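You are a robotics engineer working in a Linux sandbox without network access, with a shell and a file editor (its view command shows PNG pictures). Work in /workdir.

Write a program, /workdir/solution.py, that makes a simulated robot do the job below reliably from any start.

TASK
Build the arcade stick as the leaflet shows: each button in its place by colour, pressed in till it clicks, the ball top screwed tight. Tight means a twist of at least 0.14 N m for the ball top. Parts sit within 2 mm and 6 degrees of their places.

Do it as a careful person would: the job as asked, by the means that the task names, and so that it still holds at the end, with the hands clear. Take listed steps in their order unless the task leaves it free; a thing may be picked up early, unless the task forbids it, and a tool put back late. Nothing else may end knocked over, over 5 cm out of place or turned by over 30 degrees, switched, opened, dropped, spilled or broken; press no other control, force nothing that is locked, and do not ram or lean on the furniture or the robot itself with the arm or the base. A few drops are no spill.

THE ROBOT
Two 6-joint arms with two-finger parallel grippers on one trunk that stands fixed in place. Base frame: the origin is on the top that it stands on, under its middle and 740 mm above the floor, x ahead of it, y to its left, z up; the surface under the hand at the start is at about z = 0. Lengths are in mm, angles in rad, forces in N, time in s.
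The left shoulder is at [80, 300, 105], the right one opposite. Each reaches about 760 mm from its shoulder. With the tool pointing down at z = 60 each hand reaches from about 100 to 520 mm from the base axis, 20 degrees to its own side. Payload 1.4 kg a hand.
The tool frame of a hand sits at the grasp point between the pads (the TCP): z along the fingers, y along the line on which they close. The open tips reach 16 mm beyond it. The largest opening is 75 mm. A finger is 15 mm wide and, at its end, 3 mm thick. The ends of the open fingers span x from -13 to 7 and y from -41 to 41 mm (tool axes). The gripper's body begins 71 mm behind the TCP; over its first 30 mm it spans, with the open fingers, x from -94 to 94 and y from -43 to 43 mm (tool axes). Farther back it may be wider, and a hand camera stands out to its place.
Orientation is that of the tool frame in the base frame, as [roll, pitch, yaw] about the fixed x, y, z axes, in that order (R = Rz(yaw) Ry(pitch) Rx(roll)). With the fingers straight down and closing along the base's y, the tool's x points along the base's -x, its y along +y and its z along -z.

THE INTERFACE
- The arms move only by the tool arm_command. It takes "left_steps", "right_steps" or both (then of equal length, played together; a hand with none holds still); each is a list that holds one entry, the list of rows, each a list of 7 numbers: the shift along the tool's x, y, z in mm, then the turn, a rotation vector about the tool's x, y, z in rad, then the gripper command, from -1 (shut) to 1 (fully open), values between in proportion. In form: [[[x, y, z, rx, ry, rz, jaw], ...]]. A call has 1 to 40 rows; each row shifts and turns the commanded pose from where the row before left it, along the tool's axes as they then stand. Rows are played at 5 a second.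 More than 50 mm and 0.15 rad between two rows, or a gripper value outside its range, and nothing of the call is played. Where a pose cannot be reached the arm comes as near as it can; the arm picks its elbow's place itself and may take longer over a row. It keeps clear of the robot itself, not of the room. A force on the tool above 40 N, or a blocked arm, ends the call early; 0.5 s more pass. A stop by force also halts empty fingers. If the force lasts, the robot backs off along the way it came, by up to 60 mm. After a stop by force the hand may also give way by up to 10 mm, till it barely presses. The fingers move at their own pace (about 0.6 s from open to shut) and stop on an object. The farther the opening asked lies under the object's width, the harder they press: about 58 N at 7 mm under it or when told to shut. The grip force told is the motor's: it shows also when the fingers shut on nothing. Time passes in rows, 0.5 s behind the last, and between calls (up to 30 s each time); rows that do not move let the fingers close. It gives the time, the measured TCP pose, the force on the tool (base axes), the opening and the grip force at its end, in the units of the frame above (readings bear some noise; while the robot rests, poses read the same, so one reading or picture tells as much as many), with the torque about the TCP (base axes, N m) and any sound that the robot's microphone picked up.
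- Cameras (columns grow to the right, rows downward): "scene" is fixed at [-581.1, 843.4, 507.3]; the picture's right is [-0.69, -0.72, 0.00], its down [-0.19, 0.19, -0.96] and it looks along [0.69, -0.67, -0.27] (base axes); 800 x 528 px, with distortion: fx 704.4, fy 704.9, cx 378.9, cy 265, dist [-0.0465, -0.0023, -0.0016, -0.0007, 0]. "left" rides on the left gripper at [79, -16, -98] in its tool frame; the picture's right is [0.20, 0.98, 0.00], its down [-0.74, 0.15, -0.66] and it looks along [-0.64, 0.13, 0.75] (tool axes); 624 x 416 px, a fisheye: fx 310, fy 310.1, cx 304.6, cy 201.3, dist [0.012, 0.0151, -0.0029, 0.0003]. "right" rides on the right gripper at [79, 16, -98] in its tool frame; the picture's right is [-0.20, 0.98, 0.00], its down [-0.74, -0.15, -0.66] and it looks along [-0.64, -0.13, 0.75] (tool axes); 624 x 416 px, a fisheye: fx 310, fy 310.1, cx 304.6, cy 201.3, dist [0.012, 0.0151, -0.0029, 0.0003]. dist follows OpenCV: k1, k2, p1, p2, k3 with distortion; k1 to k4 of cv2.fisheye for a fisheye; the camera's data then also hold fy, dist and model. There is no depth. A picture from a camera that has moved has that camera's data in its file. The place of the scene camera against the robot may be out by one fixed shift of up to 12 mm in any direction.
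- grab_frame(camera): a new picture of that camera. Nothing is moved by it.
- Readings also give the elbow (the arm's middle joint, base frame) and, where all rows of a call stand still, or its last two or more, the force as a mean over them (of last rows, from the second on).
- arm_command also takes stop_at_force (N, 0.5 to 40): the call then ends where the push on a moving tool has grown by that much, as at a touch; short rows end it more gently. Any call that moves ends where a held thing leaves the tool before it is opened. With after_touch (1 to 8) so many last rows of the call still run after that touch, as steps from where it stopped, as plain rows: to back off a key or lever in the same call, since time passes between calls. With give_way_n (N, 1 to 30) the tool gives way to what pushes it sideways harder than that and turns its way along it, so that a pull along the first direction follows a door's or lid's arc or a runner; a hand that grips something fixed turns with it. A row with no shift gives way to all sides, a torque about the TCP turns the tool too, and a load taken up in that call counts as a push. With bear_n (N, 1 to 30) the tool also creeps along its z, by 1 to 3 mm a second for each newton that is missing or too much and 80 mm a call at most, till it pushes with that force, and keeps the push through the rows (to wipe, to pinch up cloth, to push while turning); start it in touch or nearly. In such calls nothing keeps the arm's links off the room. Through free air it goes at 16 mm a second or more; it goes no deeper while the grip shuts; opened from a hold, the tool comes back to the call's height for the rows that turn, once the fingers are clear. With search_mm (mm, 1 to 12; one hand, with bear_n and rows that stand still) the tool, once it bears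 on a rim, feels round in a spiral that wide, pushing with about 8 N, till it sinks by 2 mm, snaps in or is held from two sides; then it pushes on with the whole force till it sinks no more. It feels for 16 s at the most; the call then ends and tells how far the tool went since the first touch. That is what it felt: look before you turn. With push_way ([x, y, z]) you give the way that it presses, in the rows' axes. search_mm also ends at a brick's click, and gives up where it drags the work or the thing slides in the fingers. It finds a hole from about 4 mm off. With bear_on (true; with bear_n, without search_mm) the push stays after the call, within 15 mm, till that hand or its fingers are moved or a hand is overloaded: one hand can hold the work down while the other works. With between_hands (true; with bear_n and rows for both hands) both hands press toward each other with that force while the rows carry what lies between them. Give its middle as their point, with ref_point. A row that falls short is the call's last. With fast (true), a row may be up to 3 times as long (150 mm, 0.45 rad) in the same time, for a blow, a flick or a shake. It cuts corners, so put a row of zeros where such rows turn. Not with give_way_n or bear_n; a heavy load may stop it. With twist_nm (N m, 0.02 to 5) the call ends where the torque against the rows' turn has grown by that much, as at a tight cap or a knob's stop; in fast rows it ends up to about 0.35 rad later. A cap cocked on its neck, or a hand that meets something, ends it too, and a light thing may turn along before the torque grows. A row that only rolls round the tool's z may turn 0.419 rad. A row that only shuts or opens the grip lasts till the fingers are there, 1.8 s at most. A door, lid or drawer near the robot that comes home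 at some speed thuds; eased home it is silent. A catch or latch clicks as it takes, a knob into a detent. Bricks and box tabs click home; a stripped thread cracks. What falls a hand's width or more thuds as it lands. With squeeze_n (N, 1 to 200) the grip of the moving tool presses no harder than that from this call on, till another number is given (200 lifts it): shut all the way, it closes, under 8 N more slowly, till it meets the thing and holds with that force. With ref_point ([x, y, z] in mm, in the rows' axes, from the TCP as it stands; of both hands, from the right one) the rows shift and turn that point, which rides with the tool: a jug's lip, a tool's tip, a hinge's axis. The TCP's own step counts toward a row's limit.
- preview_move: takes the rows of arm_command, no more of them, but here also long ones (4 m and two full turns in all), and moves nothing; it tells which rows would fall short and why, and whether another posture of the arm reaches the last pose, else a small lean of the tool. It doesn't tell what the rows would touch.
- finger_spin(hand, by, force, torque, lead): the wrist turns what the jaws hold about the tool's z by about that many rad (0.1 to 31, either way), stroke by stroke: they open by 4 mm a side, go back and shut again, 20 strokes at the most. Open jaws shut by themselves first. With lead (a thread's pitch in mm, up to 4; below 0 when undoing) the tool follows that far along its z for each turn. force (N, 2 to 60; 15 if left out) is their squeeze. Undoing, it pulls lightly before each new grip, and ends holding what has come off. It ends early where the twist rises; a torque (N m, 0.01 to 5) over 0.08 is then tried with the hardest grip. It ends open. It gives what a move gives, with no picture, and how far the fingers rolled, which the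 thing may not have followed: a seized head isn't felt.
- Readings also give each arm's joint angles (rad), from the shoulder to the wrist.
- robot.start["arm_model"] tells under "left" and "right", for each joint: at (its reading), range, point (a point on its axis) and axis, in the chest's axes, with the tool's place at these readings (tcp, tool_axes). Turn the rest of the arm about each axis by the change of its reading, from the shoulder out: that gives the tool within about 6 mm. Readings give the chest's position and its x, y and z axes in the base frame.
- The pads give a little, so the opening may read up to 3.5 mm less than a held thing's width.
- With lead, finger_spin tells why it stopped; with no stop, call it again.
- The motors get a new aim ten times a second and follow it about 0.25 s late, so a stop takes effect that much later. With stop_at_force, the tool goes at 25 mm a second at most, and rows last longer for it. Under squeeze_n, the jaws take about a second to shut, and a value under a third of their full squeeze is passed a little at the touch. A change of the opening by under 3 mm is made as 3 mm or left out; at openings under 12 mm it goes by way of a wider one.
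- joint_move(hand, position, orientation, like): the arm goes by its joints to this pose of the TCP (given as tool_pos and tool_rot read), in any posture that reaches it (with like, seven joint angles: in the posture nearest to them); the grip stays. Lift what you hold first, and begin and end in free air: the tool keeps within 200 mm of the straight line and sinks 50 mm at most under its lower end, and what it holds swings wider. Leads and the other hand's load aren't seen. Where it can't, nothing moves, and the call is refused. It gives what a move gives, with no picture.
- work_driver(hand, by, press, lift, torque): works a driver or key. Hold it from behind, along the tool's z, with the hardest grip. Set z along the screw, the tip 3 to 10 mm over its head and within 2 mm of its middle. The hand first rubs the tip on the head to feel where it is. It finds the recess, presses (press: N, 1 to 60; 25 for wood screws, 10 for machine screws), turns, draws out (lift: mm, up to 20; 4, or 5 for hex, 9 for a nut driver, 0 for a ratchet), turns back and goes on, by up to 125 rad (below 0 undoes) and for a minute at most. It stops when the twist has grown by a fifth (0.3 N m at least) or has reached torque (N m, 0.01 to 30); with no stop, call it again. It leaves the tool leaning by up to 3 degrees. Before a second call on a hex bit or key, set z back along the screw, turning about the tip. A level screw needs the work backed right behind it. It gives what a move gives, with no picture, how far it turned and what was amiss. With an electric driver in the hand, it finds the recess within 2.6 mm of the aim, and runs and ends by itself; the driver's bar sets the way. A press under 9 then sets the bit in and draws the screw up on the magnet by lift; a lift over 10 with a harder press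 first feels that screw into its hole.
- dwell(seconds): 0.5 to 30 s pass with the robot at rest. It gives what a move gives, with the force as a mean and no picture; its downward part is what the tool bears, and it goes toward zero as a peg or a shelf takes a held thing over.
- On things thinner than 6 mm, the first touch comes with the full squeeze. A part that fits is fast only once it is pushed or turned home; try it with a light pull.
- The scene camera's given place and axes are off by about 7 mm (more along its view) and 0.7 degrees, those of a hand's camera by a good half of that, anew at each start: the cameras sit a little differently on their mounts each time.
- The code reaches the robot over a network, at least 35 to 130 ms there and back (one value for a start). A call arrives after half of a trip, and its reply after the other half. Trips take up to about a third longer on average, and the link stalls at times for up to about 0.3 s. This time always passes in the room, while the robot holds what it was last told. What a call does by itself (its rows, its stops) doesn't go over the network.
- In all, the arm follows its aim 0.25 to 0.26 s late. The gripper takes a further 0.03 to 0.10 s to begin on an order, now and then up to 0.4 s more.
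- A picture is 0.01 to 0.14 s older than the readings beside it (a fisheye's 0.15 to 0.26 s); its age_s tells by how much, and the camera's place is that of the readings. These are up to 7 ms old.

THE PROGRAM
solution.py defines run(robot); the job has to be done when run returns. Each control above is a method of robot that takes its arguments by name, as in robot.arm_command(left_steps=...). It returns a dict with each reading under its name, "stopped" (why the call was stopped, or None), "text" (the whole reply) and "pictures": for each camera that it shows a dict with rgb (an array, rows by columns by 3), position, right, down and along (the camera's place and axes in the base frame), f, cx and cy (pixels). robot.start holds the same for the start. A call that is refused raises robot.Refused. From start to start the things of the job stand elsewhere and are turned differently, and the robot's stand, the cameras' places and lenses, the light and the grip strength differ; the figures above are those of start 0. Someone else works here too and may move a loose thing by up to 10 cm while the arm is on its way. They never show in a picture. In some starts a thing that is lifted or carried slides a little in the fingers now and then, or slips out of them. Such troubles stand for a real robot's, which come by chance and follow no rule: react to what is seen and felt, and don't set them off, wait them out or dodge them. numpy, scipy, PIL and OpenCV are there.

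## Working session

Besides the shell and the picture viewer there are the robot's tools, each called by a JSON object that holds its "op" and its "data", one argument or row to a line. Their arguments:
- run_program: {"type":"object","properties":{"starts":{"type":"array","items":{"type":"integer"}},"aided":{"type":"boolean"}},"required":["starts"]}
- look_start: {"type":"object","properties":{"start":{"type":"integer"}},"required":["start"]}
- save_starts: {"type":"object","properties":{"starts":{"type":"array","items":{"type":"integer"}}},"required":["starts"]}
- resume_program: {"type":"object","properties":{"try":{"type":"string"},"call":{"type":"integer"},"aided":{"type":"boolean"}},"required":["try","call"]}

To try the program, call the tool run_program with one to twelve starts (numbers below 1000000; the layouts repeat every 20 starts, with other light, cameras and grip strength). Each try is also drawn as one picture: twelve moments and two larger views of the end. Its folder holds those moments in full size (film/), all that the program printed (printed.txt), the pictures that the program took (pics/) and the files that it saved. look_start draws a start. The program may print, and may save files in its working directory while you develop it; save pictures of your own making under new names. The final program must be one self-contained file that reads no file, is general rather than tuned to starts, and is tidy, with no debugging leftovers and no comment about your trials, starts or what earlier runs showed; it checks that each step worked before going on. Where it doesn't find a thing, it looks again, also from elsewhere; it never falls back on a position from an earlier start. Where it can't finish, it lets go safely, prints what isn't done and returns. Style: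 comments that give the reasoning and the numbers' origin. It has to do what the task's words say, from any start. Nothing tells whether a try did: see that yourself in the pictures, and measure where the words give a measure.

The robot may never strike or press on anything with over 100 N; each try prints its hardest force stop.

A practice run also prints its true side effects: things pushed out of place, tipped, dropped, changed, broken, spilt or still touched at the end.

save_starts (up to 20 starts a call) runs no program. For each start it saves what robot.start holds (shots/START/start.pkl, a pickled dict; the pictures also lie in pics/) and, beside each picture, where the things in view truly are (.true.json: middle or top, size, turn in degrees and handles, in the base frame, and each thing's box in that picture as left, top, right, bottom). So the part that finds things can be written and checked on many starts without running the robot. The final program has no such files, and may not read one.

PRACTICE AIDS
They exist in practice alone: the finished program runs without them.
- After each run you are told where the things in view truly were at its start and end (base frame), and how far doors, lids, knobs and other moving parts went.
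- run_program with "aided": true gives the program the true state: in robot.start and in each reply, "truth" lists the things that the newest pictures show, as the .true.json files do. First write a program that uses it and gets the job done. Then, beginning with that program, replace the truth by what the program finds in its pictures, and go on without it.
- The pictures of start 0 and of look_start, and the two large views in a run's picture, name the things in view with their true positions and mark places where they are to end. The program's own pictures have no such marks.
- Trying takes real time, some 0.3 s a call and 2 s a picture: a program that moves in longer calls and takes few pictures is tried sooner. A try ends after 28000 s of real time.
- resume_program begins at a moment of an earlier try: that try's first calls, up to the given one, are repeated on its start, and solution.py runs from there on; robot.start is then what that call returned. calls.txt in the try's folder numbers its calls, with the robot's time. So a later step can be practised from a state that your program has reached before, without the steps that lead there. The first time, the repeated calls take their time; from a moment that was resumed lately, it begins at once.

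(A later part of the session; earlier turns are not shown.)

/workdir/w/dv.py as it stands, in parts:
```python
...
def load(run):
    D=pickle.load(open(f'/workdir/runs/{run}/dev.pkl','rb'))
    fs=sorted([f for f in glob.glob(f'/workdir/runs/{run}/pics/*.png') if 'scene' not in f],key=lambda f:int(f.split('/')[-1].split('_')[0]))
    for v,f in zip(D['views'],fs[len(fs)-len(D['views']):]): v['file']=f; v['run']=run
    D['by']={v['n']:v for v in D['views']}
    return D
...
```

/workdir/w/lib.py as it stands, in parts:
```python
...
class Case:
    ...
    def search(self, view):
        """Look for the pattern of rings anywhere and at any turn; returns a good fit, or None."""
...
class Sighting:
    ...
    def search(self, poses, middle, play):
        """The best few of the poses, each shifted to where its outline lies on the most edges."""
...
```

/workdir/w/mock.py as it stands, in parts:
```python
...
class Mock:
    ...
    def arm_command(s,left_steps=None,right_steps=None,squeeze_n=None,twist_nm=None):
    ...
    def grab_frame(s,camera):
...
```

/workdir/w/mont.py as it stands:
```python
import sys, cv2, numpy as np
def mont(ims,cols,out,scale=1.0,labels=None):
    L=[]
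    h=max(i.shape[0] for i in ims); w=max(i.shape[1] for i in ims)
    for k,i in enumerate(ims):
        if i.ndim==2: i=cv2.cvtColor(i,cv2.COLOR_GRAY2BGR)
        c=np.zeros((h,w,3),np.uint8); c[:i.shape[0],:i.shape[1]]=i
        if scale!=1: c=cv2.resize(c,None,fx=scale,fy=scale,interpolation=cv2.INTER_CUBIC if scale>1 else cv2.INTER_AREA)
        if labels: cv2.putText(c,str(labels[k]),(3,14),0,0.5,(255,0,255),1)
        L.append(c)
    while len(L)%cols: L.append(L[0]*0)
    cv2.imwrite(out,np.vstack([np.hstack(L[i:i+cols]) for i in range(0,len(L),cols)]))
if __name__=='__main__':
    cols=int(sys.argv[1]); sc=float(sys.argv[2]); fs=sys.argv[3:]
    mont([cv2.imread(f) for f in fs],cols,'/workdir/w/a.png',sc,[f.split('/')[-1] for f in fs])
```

```bash
cd /workdir; cat src/80_job.py; cat w/trace.py w/devhook.py w/wexp.py w/shaft.py w/ed.py w/sh.sh w/m.sh
```

```text
# --------------------------------------------------------------------------------------------------
# The job
# --------------------------------------------------------------------------------------------------
# A step's seat is where the part's foot first meets the case, in case axes.
Step = namedtuple("Step", "kind seat hole")
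# As the leaflet lists them: the small buttons, the far row and the near row from the left, then the stick.
COLOURS = [WHITE, WHITE, TEAL, YELLOW, RED, PURPLE, RED, PURPLE, YELLOW, TEAL]
STEPS = ([Step(kind, HOLES[hole], hole) for hole, kind in enumerate(COLOURS)]
         + [Step(kind, SHAFT + SHAFT_HEIGHT * UP, None) for kind in (SHAFT_SLEEVE, DUST_WASHER, BALL_TOP)])

SURVEY = np.array([-1.3, -1.0, -0.7, -0.4, -0.1, 0.25])  # turns of the arm; each view overlaps the next by half
# Looks at the panel that vary every joint: x and y (to the arm's own side) in case axes, turn and pitch.
CALIBRATION = ((30, 190, -1.3, 0.4), (-60, 60, -1.5, 0.3), (-20, 60, -0.6, 0.2), (-90, 170, -0.3, 0.3),
               (-60, 0, 0, 0.3), (-20, -60, 0.6, 0.45), (-150, 40, 1.0, 0.4), (-60, 60, 1.5, -0.1))
CAP_HEIGHT = 9.0                    # over the panel, of a button that has dropped into its hole
BALL_LOOSE, BALL_HOME = 49.0, 43.0  # height of the ball's middle over the panel at the thread's two ends
TIGHT = 0.33                        # N m read: the 0.14 asked for, 0.11 for the wrist's friction, and a margin
TRIES = 9                           # for a step; turning an upside-down button over takes three


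class Job:
    def __init__(self, robot):
        self.robot, self.bench = robot, Bench()
        self.case = self.bench.case
        self.hands = [Hand(robot, name, self.bench) for name in ("left", "right")]
        self.hand = self.hands[0]  # the one at work

    def use(self, hand):
        if hand is not self.hand:
            self.hand.park()
        self.hand = hand
        return hand

    # ---- getting to know the arms and the bench

    def prepare(self):
        views, sightings = [], []

        def learn(hand, view):
            known = sum(sighting[0] is hand for sighting in sightings)
            fit = known and self.case.follow(view, self.case.pose, 0.03) or known < 4 and self.case.search(view)
            if fit:
                seen = inv(fit.case) @ view.tool
                axes = np.kron(np.eye(2), seen[:3, :3])
                sightings.append((hand, hand.aim, seen, axes.T @ inv(fit.knowledge + 1e-4 * np.eye(6)) @ axes))
                self.case.pose = fit.case if self.case.pose is None else self.case.pose
                calibrate(self.hands, self.case, sightings)

        for hand in self.hands:
            hand.find_mount(self.robot.start["pictures"][hand.name])
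            hand.park()
        for hand in self.hands:
            for view in self.use(hand).survey(SURVEY):
                views.append((hand, hand.aim, view))
                learn(hand, view)
            if self.case.pose is None:
                raise Trouble("the case is not to be seen")
            for x, y, turn, pitch in CALIBRATION:
                place = self.case.pose[:3, 3] + [x, y * hand.side, 0]
                heading = np.arctan2(*(place - hand.base)[1::-1]) + turn * hand.side
                hand.settle(hand.true_tool(hand.lifted(frame(rot(heading * UP) @ rot(-pitch * Y) @ DOWNWARD, place))))
                learn(hand, hand.look())
        views = [view.place(hand.true_tool(motors), hand.mount) for hand, motors, view in views]
        self.bench.map_out(views)
        for view in views:
            self.bench.notice(view)

    def candidates(self, kind):
        """The loose parts of a kind, each measured; those that a close look does not bear out are dropped."""
        for part in [part for part in self.bench.parts if part.kind is kind and part.match is None]:
            if not self.bench.measure(part) and norm(part.place - part.view.pose[:3, 3]) < 220:
                self.bench.parts.remove(part)
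        return [part for part in self.bench.parts if part.kind is kind]

    def search(self, kind):
        """Look over the table for a part: with each arm, and again from between the first places."""
        for turns, nod in ((SURVEY, 0), (SURVEY - 0.15, 0.2), (SURVEY, -0.15)):
            for hand in sorted(self.hands, key=lambda hand: hand is not self.hand):
                for view in self.use(hand).survey(turns, nod):
                    self.bench.notice(view)
                if any(part.sure for part in self.candidates(kind)):
                    return

    # ---- fetching

    def fetch(self, step):
        """Take up a part for the step. Returns whether it is held so that it can go straight to its seat."""
        kind, view = step.kind, None
        for attempt in range(10):
            if not self.candidates(kind):
                self.search(kind)
            plans = [hand.plan(part, step.seat) for part in self.candidates(kind) for hand in self.hands]
            plan = min(plans, key=lambda plan: plan.cost + 30 * max(1.45 - plan.part.match, 0), default=None)
            if plan is None or plan.tool is None:
                raise Trouble("none is to be seen where a hand can take it")
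            hand, part, hover = self.use(plan.hand), plan.part, withdrawn(plan.tool, HOVER)
            hand.failed.append(plan.tool)
            if part.view is view and hand.alike(hover, hand.tool, 2.5 + attempt / 3, 0.15):
                break
            hand.jaw = 2 * kind.shape.radius + SPARE_OPENING
            hand.travel(hover)
            hand.failed.pop()
            view = hand.look()
            part.view, part.doubt, part.match = view, np.inf, None
            self.bench.notice(view)
        else:
            raise Trouble("it is never where it was last seen")
        hand.slide(plan.tool, 8)
        part.view = hand.look()
        self.bench.measure(part, 8)
        self.bench.parts.remove(part)
        if part.match < 0.45 and kind.coloured:
            hand.slide(hover)
            hand.failed.pop()
            raise Trouble("it has been moved")
        flipped = kind is SHAFT_SLEEVE and part.pose[:3, 2] @ plan.axis < 0
        hand.pick_up(kind, inv(hand.tool) @ part.pose @ frame(rot(flipped * np.pi * X)))
        hand.failed.pop()
        return plan.direct

    def set_down(self, step):
        """Put the held part on a free place, as upright as can be and handy for the arm nearest its seat."""
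        hand, shape = self.hand, self.hand.kind.shape
        nearest = min(self.hands, key=lambda other: norm(other.base - apply(self.case.pose, step.seat)))
        spots, skip = self.bench.spots, None
        if hand.kind is DUST_WASHER:  # lying flat it would be hard to take again
            skip = np.r_[apply(self.case.pose, RACK)[:2], RACK_HEIGHT]
            spots = skip[None]
        space = np.minimum(self.bench.clearance(spots), self.bench.headroom(spots + 55 * UP))
        awkward = sum(weight * ((norm((spots - other.base)[:, :2], axis=1) - 310) / 100) ** 2
                      for weight, other in ((1, nearest), (0.3, hand))) + np.maximum(50 - space, 0) / 3
        awkward += np.maximum(140 - spots[:, 0], 0) / 30
        options = []
        for k in np.argsort(awkward)[:30]:
            for tilt in (0, 0.2, -0.2, 1.4, -1.4, 1.8, -1.8, 2.05, -2.05, np.pi):  # near its ways to rest
                lean = frame(rot(tilt * Y))
                middle = frame(place=spots[k] + shape.foot_depth(lean[:3, 2]) * UP)
                tools = above_floor(middle @ TURNS @ lean @ inv(hand.held), hand.opening, spots[k, 2] + 1)
                cost = hand.rate(tools, hand.opening + SPARE_OPENING, skip, HOVER) + awkward[k] + 6 * abs(tilt)
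                options.append((cost.min(), tools[cost.argmin()]))
        cost, tool = min(options, key=lambda option: option[0])
        if cost == np.inf:
            raise Trouble("there is no place to set it down")
        hand.travel(withdrawn(tool, HOVER))
        hand.slide(tool, 6)
        hand.release(SPARE_OPENING)
        hand.slide(withdrawn(tool, HOVER))
        self.bench.notice(hand.look())

    # ---- fitting

    def insert(self, step):
        """Put the held part into its hole or onto the shaft, and let go of it there."""
        hand, kind = self.hand, step.kind
        cost, tool = hand.placing(kind, hand.held, step.seat)
        if cost == np.inf:
            raise Trouble("held as it is, it cannot be brought to its place")
        hand.travel(shifted(tool, 11 * UP))
        if kind is BALL_TOP:  # its bore takes 3.5 mm of the shaft before the thread bears it
            hand.offer(step.seat, lambda gap: hand.lower([gap + 5]) is None or hand.foot()[2] < SHAFT_HEIGHT - 2.2, 1.5)
            hand.release(12)
            return
        if kind is DUST_WASHER:
            hand.work_over(step.seat, SLEEVE.height)
        elif kind is SHAFT_SLEEVE:  # swayed past the step where the thread ends
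            hand.offer(step.seat, lambda gap: hand.lower([gap + 6, 8], 2.5), 1.8)
        else:
            hand.offer(step.seat, lambda gap: hand.lower([gap + 6, 6]), 2.2)
        hand.release(7)
        hand.slide(shifted(hand.tool, 18 * UP))

    def in_place(self, step):
        """Whether the step's part is seen in its hole or down on the shaft."""
        hand = self.over(step.seat + 25 * UP, 50)
        view = hand.look()
        case = hand.find_case(view)
        if step.kind is BALL_TOP:
            return self.ball_height(view, case) is not None
        if step.hole is not None:
            cap = view.project(apply(case, step.seat + (CAP_HEIGHT - 2) * UP + 7 * circle(24)))
            return np.mean(covered(step.kind.mask(view), cap)) > 0.5
        pose = inv(view.tool) @ case @ frame(place=SHAFT + 0.4 * UP - step.kind.shape.foot)
        return outline_fit(view, step.kind, pose, [0.5] * 3, (3, 2, 2)).found > 40  # of some 70 in sight

    def over(self, spot, opening):
        """Bring the fingertips of the hand that is best placed for it to a spot in case axes."""
        options = []
        for hand in self.hands:
            place = apply(self.case.pose @ hand.case_error, spot)
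            tools = frame(place=place) @ HOLDS[HOLDS[:, 2, 2] < -0.7] @ frame(place=-TIP)
            cost = hand.rate(tools, opening, place, 8) + 0.1 * ~hand.alike(tools, hand.tool, 60, 0.15)
            options.append((cost.min() + 0.3 * (hand is not self.hand), hand, tools[cost.argmin()]))
        _, hand, tool = min(options, key=lambda option: option[0])
        self.use(hand).jaw = opening
        hand.travel(tool)
        return hand

    def press(self, step):
        """Press a button home with the shut fingertips, a little farther at a time, till it is heard to snap."""
        spot = step.seat + (CAP_HEIGHT + 8) * UP
        hand = self.over(spot, 0)
        miss = apply(hand.find_case(hand.look()), spot) - apply(hand.tool, TIP)
        if norm(miss[:2]) > 2:
            hand.settle(shifted(hand.tool, miss))
            miss = np.zeros(3)
        top, snaps, idle = shifted(hand.tool, miss), hand.snaps, hand.push
        for depth in range(16, 44, 4):  # the arm is a spring of 1 to 2.5 N a mm; a button takes 6 to 24 N
            hand.slide(shifted(top, -depth * UP), 4)
            if hand.snaps > snaps or hand.push - idle > 28:
                break
        hand.slide(top)
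        if hand.snaps == snaps:
            raise Trouble("no click was heard")

    def ball_height(self, view, case):
        """The height over the panel at which the ball's middle is seen on the shaft, or None."""
        pose = inv(view.tool) @ case @ frame(place=SHAFT + (BALL_LOOSE + BALL_HOME) / 2 * UP)
        fit = outline_fit(view, BALL_TOP, pose, [0.1, 0.1, 5], (14, 10, 6, 4, 3, 2, 2))
        return (inv(case) @ view.pose @ fit.pose)[2, 3] if fit.share > 0.4 else None

    def screw(self, step):
        """Screw the ball down stroke by stroke till it is both felt and seen to be home, and tighten it."""
        reach = frame(place=BALL.overlap * UP - TIP)
        options = [(*hand.placing(BALL_TOP, inv(pitch @ reach), step.seat), hand)
                   for hand in self.hands for pitch in PITCHES[PITCHES[:, 2, 2] < -0.8]]
        _, tool, hand = min(options, key=lambda option: option[0])
        self.use(hand).jaw = 2 * BALL.radius + SPARE_OPENING
        hand.travel(shifted(tool, 15 * UP))
        grasp, arc, seated = frame(tool[:3, :3]) @ reach, None, False
        for _ in range(12):  # the thread takes six turns: 21 to 36 strokes, as the wrist's range allows
            view = hand.look()
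            case = hand.find_case(view)
            height = self.ball_height(view, case)
            if height is None:
                raise Trouble("the ball has left the shaft")
            if arc is None:
                middle = frame(place=apply(case, SHAFT + (BALL_LOOSE + BALL_HOME) / 2 * UP))
                arc = [middle @ frame(rot(turn * UP)) @ grasp for turn in np.linspace(0.9, -0.9, 16)]
                arc = np.array([hand.motors_for(tool) for tool in arc if hand.room(tool) > 0.02])
                hand.settle(middle @ grasp)
            if seated and height < BALL_HOME + 1.5 and hand.tighten(arc, TIGHT):
                return
            seated = any(hand.run_down(arc) for _ in range(6))
        raise Trouble("the ball does not get tight")

    def recover(self, step):
        """After a trouble: put down what is still held, and look over the table again."""
        hand = self.hand
        if hand.kind and hand.loaded:
            self.set_down(step)
        else:
            hand.kind = hand.held = None
            for view in hand.survey(SURVEY):
                self.bench.notice(view)

    def do(self, step):
        doubtful = troubled = False
        for _ in range(TRIES):
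            try:
                if troubled:
                    self.recover(step)
                troubled = False
                if not (doubtful and self.in_place(step)):
                    doubtful = False
                    if not self.fetch(step):
                        self.set_down(step)
                        continue
                    doubtful = True
                    self.insert(step)
                    if step.kind is not BALL_TOP and not self.in_place(step):
                        raise Trouble("it is not seen in its place")
                if step.hole is not None:
                    self.case.filled.add(step.hole)
                    self.press(step)
                elif step.kind is BALL_TOP:
                    self.screw(step)
                return
            except (Trouble, self.robot.Refused) as trouble:
                print(f"{step.kind.name}: {trouble}")
                troubled = True
        raise Trouble("too many tries")

    def finish(self, step):
        """Put down what is still held, and take the hands away from the work."""
        with suppress(Trouble, self.robot.Refused):
            if self.hand.kind and self.hand.loaded:
                self.set_down(step)
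        with suppress(Trouble, self.robot.Refused):
            self.hand.park()


def run(robot):
    job, done = Job(robot), 0
    try:
        job.prepare()
        for done, step in enumerate(STEPS):
            job.do(step)
        print("The arcade stick is built.")
    except (Trouble, robot.Refused) as trouble:
        print(f"Stopped: {trouble}. Not done: {', '.join(step.kind.name for step in STEPS[done:])}.")
    job.finish(STEPS[done])
def _truth(robot,name,p):
    T=robot.truth or []
    for t in T:
        if 'case' in t['name']: robot.tcase=frame(rot(np.radians(t['yaw']+90)*UP),[t['centre'][0],t['centre'][1],56])
    c=robot.__dict__.get('tcase')
    L=[t for t in T if name in t['name']]
    if c is None or not L: return None,None
    t=min(L,key=lambda t:norm(apply(inv(c),t['centre'])-p))
    return apply(inv(c),t['centre']),t
def _wrap(cls,name,after=None,before=None):
    f=getattr(cls,name)
    def g(self,*a,**k):
        if before: before(self,*a,**k)
        try: r=f(self,*a,**k)
        except Trouble as e:
            if not hasattr(e,'told'): e.told=1; log('TROUBLE in',name,e)
            raise
        if after: after(self,r,*a,**k)
        return r
    setattr(cls,name,g)
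_J=[]; _REC=[]
def _r(v,n=1): return np.round(v,n).tolist()
def _hp(h,T):
    q=h.motors_for(T); return f"{h.name[0].upper()} {_r(T[:3,3],0)} pitch {np.arcsin(-T[2,0]):.2f} roll {np.arcsin(T[2,1]):.2f} j6 {q[5]:.1f} slack {h.slack(q):.2f}"
def _ax(T): a=unit(np.r_[-T[:2,0],0]); return np.array([a,np.cross(UP,a),UP])
_wrap(Job,'__init__',lambda s,r,*a:_J.append(s))
def _prep(s,r):
    log('case',_r(s.case.pose[:3,3]),'leaflet',_r(apply(inv(s.case.pose),s.bench.leaflet[:3,3])),_r(np.degrees(s.bench.leaflet[1,0])),'true',_truth(s.robot,'leaflet',UP)[0],'clutter',len(s.bench.clutter),'spots',len(s.bench.spots))
    for h in s.hands: log(h.name,_r(h.errors[:12]*1000,0),_r(h.errors[12:15]),_r(h.errors[15:17]*1000,0))
    log('parts',len(s.bench.parts),[(p.kind.name[:6],*_r(p.place[:2],0)) for p in s.bench.parts])
_wrap(Job,'prepare',_prep)
def _do(s,step): s.robot.tag=(step.kind.name,step.hole); log('=====',step.kind.name,step.hole,'t',s.hand.reply.get('time'))
_wrap(Job,'do',before=_do)
_Sinit=Sighting.__init__
def _S2(s,*a,**k): _Sinit(s,*a,**k); Sighting.last=s
Sighting.__init__=_S2
def _meas(s,r,part,*a,**k):
    v=part.view; C=s.case.pose; p=apply(inv(C),part.place); rb=_J[0].robot; keep=rb.truth
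    rec=[x for x in _VIEWS if x['n']==v.n][0]; rb.truth=rec['truth']; t,T=_truth(rb,part.kind.name,p); rb.truth=keep; g=Sighting.last
    _REC.append(dict(what='measure',n=v.n,kind=part.kind.name,pose=part.pose,raw=g.pose,floor=part.floor,case=C,tool=v.tool,true=t,tilt=T and T['tilt'],sure=r))
    if r or 'notice' not in [f.name for f in _tb.extract_stack()]: log(f' meas {part.kind.name[:5]} v{v.n} d{norm(part.place-v.pose[:3,3]):.0f}',r,f'{g.match:.2f}',_r(part.place,0),f'tilt {np.degrees(angle_between(g.pose[:3,2],UP)):.0f}/{T and T["tilt"]}','err',t is not None and _r(_ax(v.tool)@(p-t)))
_wrap(Bench,'measure',_meas)
_wrap(Hand,'travel',before=lambda s,T:log(' travel',_hp(s,T)))
_wrap(Hand,'pick_up',lambda s,r,k,p:log(' grip',s.opening,'moved',_r(step_between(gripped(p),s.held)[:3]),round(outline_fit.last.share,2),_r(s.held[:3,3]),_r(s.held[:3,2],2),'F',_r(s.reading('wrist_force'))))
_wrap(Job,'fetch',lambda s,r,*a:r or log(' NOT DIRECT'))
_wrap(Job,'in_place',lambda s,r,step:log(' in_place',r,_truth(s.robot,step.kind.name,step.seat)[0]))
_wrap(Job,'press',lambda s,r,step:log(' pressed'))
for _n in ('set_down','insert','screw','recover'): _wrap(Job,_n,before=lambda s,*a,_n=_n:log(' ',_n))
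_wrap(Job,'search',before=lambda s,*a:log(' SEARCH'))
_of=outline_fit
def outline_fit(*a,**k):
    f=_of(*a,**k); outline_fit.last=f; return f
def _loc(s,r):
    C,P=r; t,T=_truth(s.robot,s.kind.name,P[:3,3]); f=outline_fit.last; B=_ax(inv(C)@s.tool)
    seat=min([x.seat for x in STEPS],key=lambda x:norm((x-P[:3,3])[:2]))
    _REC.append(dict(what='locate',n=_VIEWS[-1]['n'],kind=s.kind.name,taken=s.taken,held=s.held,case=C,part=P,true=t,tilt=T and T['tilt'],filled=set(s.bench.case.filled)))
    log(f'  loc {f.share:.2f} foot',_r(B@(apply(P,s.kind.shape.foot)-seat)),'slid',_r(step_between(s.taken,s.held)[:3]),f'tilt {np.degrees(angle_between(P[:3,2],UP)):.0f}/{T and T["tilt"]}','err',t is not None and _r(B@(P[:3,3]-t)),'Fz',s.reading('wrist_force')[2])
_wrap(Hand,'locate',_loc)
_TW=[]
_wrap(Hand,'slide',lambda s,r,*a:'work_over' in [f.name for f in _tb.extract_stack()] and log('  wo',round(s.push,1),*(lambda t,T:(t,T and T['tilt']))(*_truth(s.robot,'washer',SHAFT))))
def _snd(s,r,*a,**k):
    st=[f.name for f in _tb.extract_stack()]
    if 'twist_nm' in k or 'tighten' in st and 'wind_back' not in st:
        T=_truth(s.robot,'ball',SHAFT)[1]; _TW.append(f'{s.reading("moment")[2]*100:.0f}'+'!'*bool(r)+(f'@{T.get("yaw",0):.0f}' if T and (r or 'tighten' in st) else ''))
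_wrap(Arm,'send',_snd)
def _tw(): t=' '.join(_TW); _TW.clear(); return t
_wrap(Job,'ball_height',lambda s,r,*a:log('  ball',r and round(r,1),round(outline_fit.last.share,2),_truth(s.robot,'ball',SHAFT)[0],'Mz',_tw()))
_wrap(Job,'screw',lambda s,r,*a:log('  tight',_tw()))
_run=run
def run(robot):
    robot=Spy(robot)
    try: _run(robot)
    except Exception: log(_tb.format_exc()); print(_tb.format_exc()[-400:])
    log('END',_J[0].hand.reply.get('time'))
    dev_save(robot,case=_J[0].case.pose,rec=_REC,errors={h.name:h.errors for h in _J[0].hands})
# ---- development only
import pickle as _pk, time as _tm, builtins as _bi, traceback as _tb
np.set_printoptions(precision=2,suppress=True,linewidth=200)
_LOGF=open('dev.txt','w'); _T0=_tm.time(); _N=[0]; _VIEWS=[]
def log(*a):
    _bi.print(f'[{_N[0]} {_tm.time()-_T0:.0f}s]',*a,file=_LOGF,flush=True)
class Spy:
    def __init__(s,r): s.r=r; s.start=r.start; s.Refused=r.Refused; s.truth=r.start.get('truth'); s.pic=None; s.calls=[]; s.loud=False; s.tag='prep'
    def __getattr__(s,n):
        def f(**k):
            r=getattr(s.r,n)(**k); _N[0]+=1
            if r.get('truth'): s.truth=r['truth']
            if n=='grab_frame': s.pic=r['pictures'][k['camera']]
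            else:
                s.calls.append((_N[0],n,k,{a:b for a,b in r.items() if a not in('pictures','truth')}))
                extra=[l for l in r['text'].split('\n') if not l.startswith(('left_','right_','time','chest','head','left joints','right joints'))]
                h='left' if 'left_steps' in k or k.get('hand')=='left' else 'right'
                if extra or r.get('stopped') or s.loud: log('   >',n,{a:b for a,b in k.items() if 'steps' not in a},r.get(h+'_tool_pos'),'F',r.get(h+'_wrist_force'),'M',r.get(h+'_moment'),'w',r.get(h+'_gripper_width'),r.get(h+'_grasp_force'),extra,r.get('stopped') or '')
            return r
        return f
_look=Arm.look
def _look2(self,*a,**k):
    v=_look(self,*a,**k); v.n=_N[0]
    _VIEWS.append(dict(n=_N[0],h=self.name,pic={a:b for a,b in self.robot.pic.items() if a!='rgb'},tool=v.tool,mount=self.mount,opening=v.opening,truth=self.robot.truth,motors=self.aim.copy(),errors=self.errors.copy(),where=[f.name for f in _tb.extract_stack()[-5:-1]],tag=getattr(self.robot,'tag',None)))
    return v
Arm.look=_look2
def dev_save(robot,**k): _pk.dump(dict(views=_VIEWS,calls=robot.calls,start={a:b for a,b in robot.start.items() if a!='pictures'},**k),open('dev.pkl','wb'))
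STEPS[:]=STEPS[10:12]
_wo=Hand.work_over
def _wo2(s,seat,ledge):
    for dx,dy,dz in ((0,0,0),(0,0,1.5),(0,0,-1.5),(2,0,0),(-2,0,0),(0,1.5,0),(0,-1.5,0),(0,0,3),(0,0,-3),(0,0,0)):
        global log
        keep=log; log=lambda *a:0
        foot=s.steer(seat+6*UP,0.7); log=keep; top,idle=s.tool,s.push; d=unit((top@s.held)[:3,2]*[1,1,0]); B=np.array([d,np.cross(UP,d),UP])
        t,T=_truth(s.robot,'washer',SHAFT); o=[f"err{_r(B@(foot+.8*UP-t))} t{T['tilt']}"]
        rim=shifted(top,(ledge+dz-foot[2])*UP+dx*d+dy*B[1])
        for k,(out,up) in enumerate(WAY):
            s.slide(shifted(rim,out*d+up*UP),2); t,T=_truth(s.robot,'washer',SHAFT); p=B@(t-SHAFT)
            if k: o.append(f"{p[0]:.0f},{p[1]:.0f},{p[2]:.0f} t{T['tilt']} F{s.push-idle:.0f}")
            if s.push-idle>TOUCH: o.append('STUCK'); break
        log('EXP',dx,dy,dz,' | '.join(o)); s.slide(top,3)
    _wo(s,seat,ledge)
Hand.work_over=_wo2
STEPS[:]=STEPS[10:]
import glob
def sub(tag,old,new,count=1):
    p=glob.glob(f'/workdir/src/{tag}*.py')[0]; s=open(p).read()
    assert old in s,(tag,old[:60]); open(p,'w').write(s.replace(old,new) if count==0 else s.replace(old,new,count))
def span(tag,a,b,new):
    p=glob.glob(f'/workdir/src/{tag}*.py')[0]; s=open(p).read()
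    i=s.index(a); j=s.index(b,i+1) if b else len(s); open(p,'w').write(s[:i]+new+s[j:])
# sh.sh RUN FROM-pattern NLINES
sed -n "/${2:-case}/,\$p" /workdir/runs/$1/dev.txt | sed "s/^\[\([0-9]*\) [0-9]*s\]/\1/; s/np.float64//g; s/  */ /g; s/\.0\([],]\)/\1/g; s/, / /g; s/-0\([] ]\)/0\1/g" | cut -c1-${W:-170} | head -${3:-40}
export OMP_NUM_THREADS=1 OPENBLAS_NUM_THREADS=1
cd /workdir/w; timeout 550 python3 mock.py "$@" 2>&1 | tail -${N:-8}
```

```bash
cd /workdir; ls runs | tail -20; for r in runs/015*; do echo == $r; grep -v "EXP\|  loc \|  wo " $r/dev.txt | sed -n '/dust washer None/,$p' | sed "s/^\[\([0-9]*\) [0-9]*s\]/\1/; s/np.float64//g; s/  */ /g; s/\.0\([],]\)/\1/g; s/, / /g" | cut -c1-230 | head -30; done
```

```text
013_start0
013_start10
013_start14
013_start8
014_start0
014_start10
014_start2
014_start3
014_start4
014_start5
014_start7
014_start9
015_start11
015_start23
015_start7
m0
m1
m14
m3
m6
== runs/015_start11
79 ===== dust washer None t 135.6
79 travel L [253 257 52] pitch -0.00 roll 0.00 j6 -0.7 slack 0.49
81 meas dust v81 d162 True 1.50 [253 255 12] tilt 1/0 err [-0.7 -0.4 0.4]
81 meas white v81 d224 True 1.57 [379 289 20] tilt 9/0 err [-0.3 0.1 0.1]
83 meas dust v83 d134 True 1.42 [252 255 12] tilt 0/0 err [-1.8 -1.3 0.3]
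86 grip 35.8 moved [-0.3 0.1 0.7] 0.82 [-1.1 0.1 7] [-0.01 0.01 -1] F [-0.6 -0.2 -1]
86 insert
86 travel L [352 124 108] pitch 0.26 roll 0.01 j6 0.0 slack 0.50
228 travel L [347 127 128] pitch 0.40 roll 0.00 j6 0.0 slack 0.61
230 in_place True [-3. 87. 1.]
231 END 349.1
== runs/015_start23
81 ===== dust washer None t 144.7
81 travel L [203 157 52] pitch -0.00 roll 0.00 j6 -0.0 slack 0.51
83 meas dust v83 d155 True 1.65 [205 156 13] tilt 1/0 err [-0.6 -0.1 0.7]
83 meas white v83 d237 True 1.33 [340 211 20] tilt 1/0 err [0.4 0.9 0.1]
85 meas dust v85 d128 True 1.57 [205 156 12] tilt 1/0 err [-0.4 -0.1 0.2]
88 grip 37.2 moved [0.2 -0 -0.3] 0.9 [-2.9 -0 8.4] [0.01 0.01 -1] F [0 1.1 -0.2]
88 insert
88 travel L [304 27 110] pitch 0.24 roll 0.01 j6 0.0 slack 0.46
== runs/015_start7
77 ===== dust washer None t 136.4
77 travel L [249 206 52] pitch -0.00 roll 0.00 j6 -0.1 slack 0.49
79 meas dust v79 d162 True 1.65 [252 206 12] tilt 1/0 err [0.1 0.3 0.1]
81 meas dust v81 d136 True 1.72 [253 204 11] tilt 2/0 err [1.3 -0.3 -0.7]
84 grip 35.9 moved [1 0.1 -0] 0.86 [-4.6 0.1 8.8] [0.03 0 -1] F [-0.1 0.6 -1.8]
84 insert
84 travel L [348 77 110] pitch 0.22 roll 0.00 j6 -0.1 slack 0.41
85 > arm_command {} [301.5 153.9 149.5] F [-0.6 1.2 -0.7] M [0 0.01 -0.01] w 20.7 0.0 ['heard: thud' 'stopped in row 6 (left hand): the held thing left the tool; the commanded pose is now the measured one'] stopped in row 6 (left 
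86 TROUBLE in travel the left arm stopped: stopped in row 6 (left hand): the held thing left the tool; the commanded pose is now the measured one
86 recover
91 meas dust v91 d354 True 1.71 [256 199 12] tilt 9/0 err [-0.1 -1.1 0.1]
99 travel L [348 78 130] pitch 0.30 roll 0.00 j6 -0.1 slack 0.43
101 in_place False [-100. 213. -44.]
101 travel L [258 203 57] pitch 0.14 roll -0.05 j6 -1.1 slack 0.47
103 meas dust v103 d164 True 1.56 [257 198 13] tilt 1/0 err [-0 -0.3 0.7]
103 meas white v103 d188 True 1.58 [377 240 21] tilt 1/0 err [0.1 -0.5 0.6]
103 travel L [257 202 53] pitch 0.10 roll 0.00 j6 -1.0 slack 0.52
105 meas dust v105 d160 True 1.58 [257 199 13] tilt 1/0 err [-0.2 -0.1 0.7]
107 meas dust v107 d134 True 1.56 [256 200 12] tilt 0/0 err [-2 -0.7 -0.3]
110 grip 36.6 moved [2.3 0 -0.5] 0.92 [-2.7 0 9.7] [-0.11 0.05 -0.99] F [0.1 0.6 -0.5]
110 insert
110 travel L [348 77 110] pitch 0.36 roll 0.05 j6 -0.1 slack 0.60
111 > arm_command {} [285.1 169.4 147.5] F [-0.1 0.2 -0.3] M [-0.02 -0.01 0.01] w 6.1 0.0 ['heard: thud' 'stopped in row 6 (left hand): the held thing left the tool; the commanded pose is now the measured one'] stopped in row 6 (l
112 TROUBLE in travel the left arm stopped: stopped in row 6 (left hand): the held thing left the tool; the commanded pose is now the measured one
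112 recover
117 meas dust v117 d357 True 1.64 [251 167 5] tilt 4/180 err [0.4 -0 -0.2]
125 travel L [348 77 130] pitch 0.30 roll 0.00 j6 -0.1 slack 0.44
127 in_place False [-106. 182. -51.]
127 travel L [249 170 50] pitch 0.10 roll 0.00 j6 -0.4 slack 0.57
129 meas dust v129 d164 True 1.64 [250 167 6] tilt 1/180 err [0.2 -0.8 0.8]
```

```bash
cd /workdir; for r in runs/015_start7; do echo == $r; grep -v "EXP\|  wo " $r/dev.txt | sed -n '/^\[129/,$p' | sed "s/^\[\([0-9]*\) [0-9]*s\]/\1/; s/np.float64//g; s/  */ /g; s/\.0\([],]\)/\1/g; s/, / /g" | cut -c1-200 | head -40; done; grep -h "left the tool" runs/0*/dev.txt | grep -c arm_command; grep -l "left the tool" runs/0*/dev.txt; cat runs/015_start7/printed.txt
```

```text
== runs/015_start7
129 meas dust v129 d164 True 1.64 [250 167 6] tilt 1/180 err [0.2 -0.8 0.8]
131 meas dust v131 d138 True 1.65 [251 169 4] tilt 1/180 err [-1.3 0.1 -0.7]
134 grip 34.3 moved [0.4 0.1 -1.1] 0.8 [-0.7 0.1 15.2] [-0.11 0.01 -0.99] F [-0.2 0.6 -1.4]
134 insert
134 travel L [348 77 116] pitch 0.36 roll 0.01 j6 -0.1 slack 0.57
223 > arm_command {} [342.7 79.4 82.5] F [-0.4 0.2 -0.5] M [0 -0.02 -0.05] w 22.3 0.2 ['stopped in row 5 (left hand): the held thing left the tool; the commanded pose is now the measured one'] stopped
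224 TROUBLE in slide the left arm stopped: stopped in row 5 (left hand): the held thing left the tool; the commanded pose is now the measured one
224 recover
224 set_down
224 travel L [248 207 61] pitch 0.17 roll 0.01 j6 -0.1 slack 0.58
229 meas shaft v229 d160 True 1.52 [249 209 17] tilt 1/0 err [0 1.5 -0.4]
229 travel L [347 78 129] pitch 0.30 roll 0.00 j6 -0.1 slack 0.44
231 in_place True [-4. 88. 1.]
232 END 363.3
15
runs/012_start13/dev.txt
runs/012_start14/dev.txt
runs/012_start6/dev.txt
runs/013_start0/dev.txt
runs/015_start7/dev.txt
dust washer: the left arm stopped: stopped in row 6 (left hand): the held thing left the tool; the commanded pose is now the measured one
dust washer: the left arm stopped: stopped in row 6 (left hand): the held thing left the tool; the commanded pose is now the measured one
dust washer: the left arm stopped: stopped in row 5 (left hand): the held thing left the tool; the commanded pose is now the measured one
The arcade stick is built.
```

```bash
cd /workdir; for r in runs/014* runs/012* runs/011*; do echo == $r; sed -n '/dust washer None/,/ball top None/p' $r/dev.txt | grep "grip\|travel\| loc" | sed "s/^\[\([0-9]*\) [0-9]*s\]/\1/; s/np.float64//g; s/  */ /g; s/\.0\([],]\)/\1/g; s/, / /g" | cut -c1-100 | head -4; done 2>/dev/null | head -60; cat w/dv.py
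```

```text
== runs/014_start0
400 travel L [240 208 56] pitch 0.31 roll -0.04 j6 -0.3 slack 0.68
402 travel L [239 208 53] pitch 0.30 roll 0.00 j6 -0.3 slack 0.66
409 grip 37.0 moved [0.1 0 0.3] 0.86 [-1.6 0 9.7] [-0.29 0 -0.96] F [-1.2 0.1 -1.6]
409 travel L [341 76 111] pitch 0.30 roll 0.00 j6 -0.1 slack 0.55
== runs/014_start10
480 travel L [253 212 53] pitch 0.20 roll 0.00 j6 -0.0 slack 0.63
487 grip 35.9 moved [1.2 0 1.6] 0.89 [-3.8 0 8.2] [-0.14 -0.01 -0.99] F [0.6 0 -1.5]
487 travel L [354 80 109] pitch 0.14 roll -0.01 j6 0.2 slack 0.29
489 loc 0.89 foot [1.2 0 11.5] slid [0.5 0.1 -0.6] tilt 0/0 err [1.2 0 -0.7] Fz -0.1
== runs/014_start2
391 travel L [251 207 58] pitch -0.10 roll -0.02 j6 -0.3 slack 0.40
393 travel L [247 210 53] pitch 0.20 roll 0.00 j6 -0.1 slack 0.66
400 grip 36.0 moved [-0.8 0 1.5] 0.89 [-2.1 0 9.6] [-0.19 -0.01 -0.98] F [-0.2 -0.3 -1.1]
400 travel L [350 77 111] pitch 0.19 roll -0.01 j6 0.1 slack 0.38
== runs/014_start3
377 travel R [208 150 57] pitch 0.30 roll 0.06 j6 0.4 slack 0.36
384 grip 37.1 moved [-0.6 0 -1.3] 0.93 [-2.1 0 11.9] [-0.29 -0.02 -0.96] F [0.9 -0.1 -0.2]
384 travel R [305 19 114] pitch 0.30 roll -0.02 j6 0.2 slack 0.37
386 loc 0.93 foot [0.2 -0.5 12.7] slid [-0.5 -0 0.3] tilt 2/1 err [1.6 -0.9 -0.5] Fz 0.5
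== runs/014_start4
352 travel L [186 301 53] pitch 0.20 roll 0.00 j6 0.7 slack 0.48
359 grip 36.8 moved [-3.3 0.1 1.2] 0.89 [-0.8 0.1 9.1] [-0.21 -0 -0.98] F [0.1 -1.1 -1.4]
359 travel L [287 173 111] pitch 0.21 roll -0.00 j6 -0.0 slack 0.49
361 loc 0.91 foot [-2.4 -1.2 10.6] slid [0.4 0 -0.4] tilt 0/0 err [0.2 0.3 -0.6] Fz 1.3
== runs/014_start5
344 travel L [246 303 53] pitch 0.20 roll 0.00 j6 0.2 slack 0.61
351 grip 35.8 moved [-0.7 0 2.1] 0.91 [-2.2 0 9.3] [-0.2 -0 -0.98] F [0.3 -0.3 -1.1]
351 travel L [346 174 110] pitch 0.21 roll -0.00 j6 -0.1 slack 0.44
353 loc 0.88 foot [-0.3 -1.2 12.4] slid [0.2 0.2 -0.3] tilt 1/1 err [0.1 0.2 0.2] Fz 1.7
== runs/014_start7
376 travel L [249 208 53] pitch 0.20 roll 0.00 j6 -0.1 slack 0.64
383 grip 35.4 moved [-2 0 0.8] 0.95 [-1.2 0 9.5] [-0.2 0.01 -0.98] F [-0.1 -1.4 -0.9]
383 travel L [351 75 111] pitch 0.20 roll 0.01 j6 -0.1 slack 0.37
385 loc 0.91 foot [-1.5 -1.1 13.5] slid [0.1 0 -0.2] tilt 1/1 err [0.6 -0.4 -0.7] Fz -1.1
== runs/014_start9
355 travel L [232 208 53] pitch 0.20 roll 0.00 j6 0.3 slack 0.70
362 grip 35.8 moved [-1.5 0 1.6] 0.88 [-1.9 0 8.4] [-0.2 0.05 -0.98] F [0.6 -0.8 -1.2]
362 travel L [336 79 110] pitch 0.20 roll 0.05 j6 -0.1 slack 0.49
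364 loc 0.93 foot [1.3 -0.9 10.7] slid [0.4 0.2 -0.4] tilt 0/0 err [0.6 -0.2 0.5] Fz 1.3
== runs/012_start13
84 travel L [231 255 56] pitch 0.20 roll 0.00 j6 0.4 slack 0.63
91 grip 35.9 moved [0.9 0.1 0.1] 0.95 [-1.7 0.1 12.2] [-0.2 0 -0.98] F [0.1 -1.1 -0.9]
91 travel L [334 129 114] pitch 0.20 roll 0.00 j6 -0.0 slack 0.49
93 loc 0.87 foot [0.7 -0.7 10.6] slid [-0 0.2 -0.1] tilt 0/0 err [1.1 0.7 -0.6] Fz -0.1
== runs/012_start14
== runs/012_start6
80 travel L [242 307 55] pitch 0.20 roll 0.00 j6 0.2 slack 0.62
87 grip 35.5 moved [1 0.1 0.1] 0.92 [-3.3 0.1 13.2] [-0.2 0 -0.98] F [0.8 0 -1.4]
87 travel L [342 176 115] pitch 0.20 roll 0.00 j6 -0.1 slack 0.45
89 loc 0.92 foot [-0.6 -0.9 10.5] slid [-0 0.3 -0] tilt 0/0 err [2 0.6 -1.7] Fz 0.1
== runs/012_start8
84 travel L [257 299 55] pitch 0.20 roll 0.00 j6 0.9 slack 0.49
91 grip 35.8 moved [2.4 -0 0] 0.59 [-4.6 -0 12.4] [-0.2 -0 -0.98] F [1.1 -0.1 0.2]
91 travel L [352 172 114] pitch 0.20 roll -0.00 j6 -0.2 slack 0.37
93 loc 0.49 foot [-0.2 0.5 9.5] slid [-0 -0.1 -0.2] tilt 0/4 err [3.4 0.2 -3.7] Fz 0.4
== runs/011_start0
== runs/011_start13
== runs/011_start14
== runs/011_start6
import pickle,cv2,numpy as np,glob
from mont import mont
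import lib
np.set_printoptions(precision=2,suppress=True,linewidth=200)
def load(run):
    D=pickle.load(open(f'/workdir/runs/{run}/dev.pkl','rb'))
    fs=sorted([f for f in glob.glob(f'/workdir/runs/{run}/pics/*.png') if 'scene' not in f],key=lambda f:int(f.split('/')[-1].split('_')[0]))
    for v,f in zip(D['views'],fs[len(fs)-len(D['views']):]): v['file']=f; v['run']=run
    D['by']={v['n']:v for v in D['views']}
    return D
def img(v): return cv2.imread(v['file'])
def view(v): return lib.View(dict(v['pic'],rgb=img(v)[:,:,::-1]),v['opening']).place(v['tool'],v['mount'])
def crop(im,uv,r,s):
    c=cv2.getRectSubPix(im,(2*r,2*r),(float(round(uv[0]))-.5,float(round(uv[1]))-.5)); return cv2.resize(c,None,fx=s,fy=s,interpolation=cv2.INTER_CUBIC)
def draw(im,V,shape,pose,c0,r,s,col=(0,255,0)):
    pts=shape.contour(lib.inv(pose)[:3,3])[0]; uv=V.lens(lib.apply(pose,pts))
    for q in (uv-np.round(c0)+r+.5)*s-.5: cv2.circle(im,(int(round(q[0])),int(round(q[1]))),1 if s>2 else 0,col,-1)
```

```bash
cd /workdir; python3 - <<'E'
import re,glob
for f in sorted(glob.glob('runs/01[0-5]*/dev.txt')):
    step=None; first=False; out=[]
    for l in open(f):
        if '=====' in l: step=l.split('=====')[1].split(' t ')[0].strip()
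        if ' grip ' in l: first=True
        m=re.search(r'slid \[(.*?)\]',l)
        if m and first:
            first=False
            v=[float(x) for x in m.group(1).split(',')]
            if max(map(abs,v))>1.5: out.append((step,v))
        if 'thud' in l: out.append((step,'THUD'))
    print(f.split('/')[1],out)
E
```

```text
010_start0 []
010_start13 []
010_start14 []
010_start6 []
011_start0 [('white button 1', [0.1, -0.6, 2.8])]
011_start13 [('white button 0', [-0.0, -0.4, 1.8]), ('teal button 2', [0.0, -0.4, 2.3]), ('red button 4', [0.0, -0.1, 2.1]), ('yellow button 8', [0.0, 0.2, 2.2])]
011_start14 [('white button 1', [0.0, 0.1, 1.9]), ('teal button 2', [0.0, -0.3, 2.9]), ('yellow button 8', [-0.0, -0.0, 2.1])]
011_start6 [('red button 6', [0.1, 0.1, 2.1]), ('dust washer None', [0.0, -0.4, 2.4])]
012_start13 []
012_start14 []
012_start6 []
012_start8 []
013_start0 []
013_start10 []
013_start14 []
013_start8 []
014_start0 []
014_start10 [('white button 1', 'THUD')]
014_start2 []
014_start3 []
014_start4 []
014_start5 []
014_start7 []
014_start9 []
015_start11 []
015_start23 []
015_start7 [('dust washer None', 'THUD'), ('dust washer None', 'THUD')]
```

```bash
cd /workdir/w; python3 - <<'E'
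from dv import *
for run,lo,hi in (('015_start7',80,87),('015_start7',106,113),('014_start7',379,386),('015_start11',82,89)):
    D=load(run); print(run)
    for n,name,k,r in D['calls']:
        if lo<=n<=hi:
            rows=k['left_steps'][0]
            print(n,len(rows),{a:b for a,b in k.items() if 'steps' not in a},r['time'],r['left_tool_pos'],r['left_gripper_width'],r['left_grasp_force'],np.round(np.abs(np.array(rows)[:,:6]).max(0),2))
E
```

```text
015_start7
80 6 {} 142.6 [244.7, 211.1, 21.2] 52.7 0.1 [0.26 0.22 6.54 0.   0.   0.  ]
82 1 {'squeeze_n': 20} 144.9 [244.8, 211.1, 20.4] 35.9 16.1 [0. 0. 0. 0. 0. 0.]
83 5 {} 146.5 [246.3, 210.5, 51.3] 35.9 16.6 [0.2  0.07 8.06 0.   0.   0.  ]
85 15 {} 148.7 [301.5, 153.9, 149.5] 20.7 0.0 [31.77  9.74 31.27  0.02  0.05  0.05]
86 3 {} 149.9 [246.5, 212.1, 143.6] 0.0 0.1 [31.82  5.26  1.43  0.    0.05  0.05]
87 9 {} 152.4 [137.4, 18.6, 254.6] 0.0 0.0 [13.88 30.49 12.17  0.04  0.05  0.09]
015_start7
106 5 {} 180.2 [253.1, 202.0, 21.4] 52.5 0.2 [0.56 0.34 8.02 0.   0.   0.  ]
108 1 {'squeeze_n': 20} 182.4 [253.8, 202.6, 21.2] 36.6 16.4 [0. 0. 0. 0. 0. 0.]
109 5 {} 184.1 [254.8, 203.2, 51.3] 36.6 16.4 [0.64 0.09 8.06 0.   0.   0.  ]
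111 18 {} 187.3 [285.1, 169.4, 147.5] 6.1 0.0 [20.03 12.53 31.19  0.04  0.04  0.1 ]
112 2 {} 188.4 [265.9, 191.5, 143.7] 0.0 9.9 [15.18  9.55  1.41  0.04  0.02  0.1 ]
113 9 {} 190.8 [138.1, 16.0, 254.0] 0.0 9.9 [25.22 28.31 11.04  0.03  0.04  0.03]
014_start7
379 5 {} 575.1 [243.6, 209.2, 20.5] 52.7 0.0 [1.07 0.33 7.49 0.   0.   0.  ]
381 1 {'squeeze_n': 20} 577.6 [243.7, 209.3, 20.3] 35.4 16.2 [0. 0. 0. 0. 0. 0.]
382 5 {} 579.2 [243.2, 209.5, 50.6] 35.4 16.3 [1.34 0.14 7.97 0.   0.   0.  ]
384 15 {} 583.5 [345.1, 78.9, 114.5] 35.4 16.4 [32.84 10.72 31.25  0.02  0.01  0.05]
386 7 {} 586.6 [347.5, 77.6, 105.3] 35.4 16.4 [1.35 1.08 4.64 0.04 0.02 0.04]
015_start11
82 5 {} 142.1 [246.4, 258.4, 20.8] 52.6 0.0 [0.17 0.23 8.09 0.   0.   0.  ]
84 1 {'squeeze_n': 20} 144.5 [245.7, 259.0, 20.6] 35.8 16.1 [0. 0. 0. 0. 0. 0.]
85 5 {} 146.1 [246.5, 258.5, 51.2] 35.8 15.9 [0.24 0.12 8.1  0.   0.   0.  ]
87 16 {} 150.1 [345.5, 124.9, 106.6] 35.8 16.2 [28.03 13.08 31.29  0.03  0.05  0.09]
89 7 {} 152.4 [344.5, 124.7, 106.1] 35.8 16.0 [0.81 0.88 9.61 0.04 0.01 0.04]
```

```bash
cd /workdir/w; head -90 ../runs/015_start7/calls.txt | tail -14 | cut -c1-120; python3 - <<'E'
from dv import *
D=load('015_start7')
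C=[(n,k) for n,name,k,r in D['calls'] if n in(82,83,85)]
open('/workdir/solution.py','w').write(f'''
C={C!r}
def run(robot):
    for n,k in C:
        if 'squeeze_n' in k: k['squeeze_n']=40
        r=robot.arm_command(**k); print(n,r['time'],r['left_gripper_width'],r['left_grasp_force'],r['stopped'])
        if n==83: robot.grab_frame(camera='left')
''')
E
```

```text
77 136.5 s grab_frame
78 140.4 s arm_command
79 140.5 s grab_frame
80 142.6 s arm_command
81 142.7 s grab_frame
82 144.9 s arm_command
83 146.5 s arm_command
84 146.6 s grab_frame
85 148.7 s arm_command
86 149.9 s arm_command
87 152.4 s arm_command
88 156.2 s arm_command
89 156.3 s grab_frame
90 158.1 s arm_command
```

{"op": "resume_program", "data": {
  "try": "015_start7",
  "call": 81
}}

```text
start 7: the program ran to its end; ended at 149 s after 4 calls; force stops 0; side effects: none; picture: runs/016_start7/film.png
truly, at the start (base frame, mm): shaft sleeve middle [484.0, 289.0, 17.0], turned 137.0 degrees; dust washer middle [245.0, 206.0, 12.0], turned -90.0 degrees; teal button middle [430.0, 176.0, 20.0], turned -90.0 degrees; yellow button middle [382.0, -289.0, 20.0], turned -76.0 degrees; red button middle [259.0, 274.0, 20.0], turned 136.0 degrees; purple button middle [305.0, -204.0, 20.0], turned -90.0 degrees; red button middle [474.0, -215.0, 20.0], turned -12.0 degrees; purple button middle [435.0, 241.0, 20.0], turned -90.0 degrees; yellow button middle [268.0, -345.0, 18.0], turned 109.0 degrees; teal button middle [365.0, 176.0, 20.0], turned -90.0 degrees; small white button middle [370.0, 241.0, 20.0], turned -90.0 degrees; small white button middle [472.0, -288.0, 20.0], turned 15.0 degrees; ball top middle [370.0, -204.0, 21.0], turned -90.0 degrees; microfibre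 cloth middle [335.0, 462.0, 15.0], its own corners [[419.0, 430.0, 9.0], [357.0, 485.0, 1.0], [215.0, 510.0, 1.0], [357.0, 359.0, 1.0]], 26% lying open; arcade stick case middle [350.0, -14.0, 48.0], turned -90.0 degrees; arcade kit mat middle [350.0, -14.0, 7.0], turned -90.0 degrees
truly, at the end (base frame, mm): shaft sleeve middle [346.0, 74.0, 69.0], turned 90.0 degrees; dust washer middle [260.0, 194.0, 10.0], turned -116.0 degrees; teal button middle [430.0, 176.0, 20.0], turned -90.0 degrees; yellow button middle [382.0, -289.0, 20.0], turned -76.0 degrees; red button middle [259.0, 274.0, 20.0], turned 136.0 degrees; purple button middle [305.0, -204.0, 20.0], turned -90.0 degrees; red button middle [474.0, -215.0, 20.0], turned -12.0 degrees; purple button middle [435.0, 241.0, 20.0], turned -90.0 degrees; yellow button middle [268.0, -345.0, 18.0], turned 109.0 degrees; teal button middle [365.0, 176.0, 20.0], turned -90.0 degrees; small white button middle [472.0, -288.0, 20.0], turned 15.0 degrees; ball top middle [370.0, -204.0, 21.0], turned -90.0 degrees; arcade stick case middle [350.0, -14.0, 48.0], turned -90.0 degrees; arcade kit mat middle [350.0, -14.0, 7.0], turned -90.0 degrees; microfibre cloth middle [335.0, 462.0, 15.0], its own corners [[419.0, 430.0, 9.0], [357.0, 485.0, 1.0], [215.0, 510.0, 1.0], [357.0, 359.0, 1.0]], 26% lying open; arcade stick leaflet middle [620.0, -24.0, 133.0], turned -89.0 degrees
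82 144.7 34.9 32.1 None
83 146.3 34.7 32.3 None
85 148.5 4.8 0.1 stopped in row 6 (left hand): the held thing left the tool; the commanded pose is now the measured one
```

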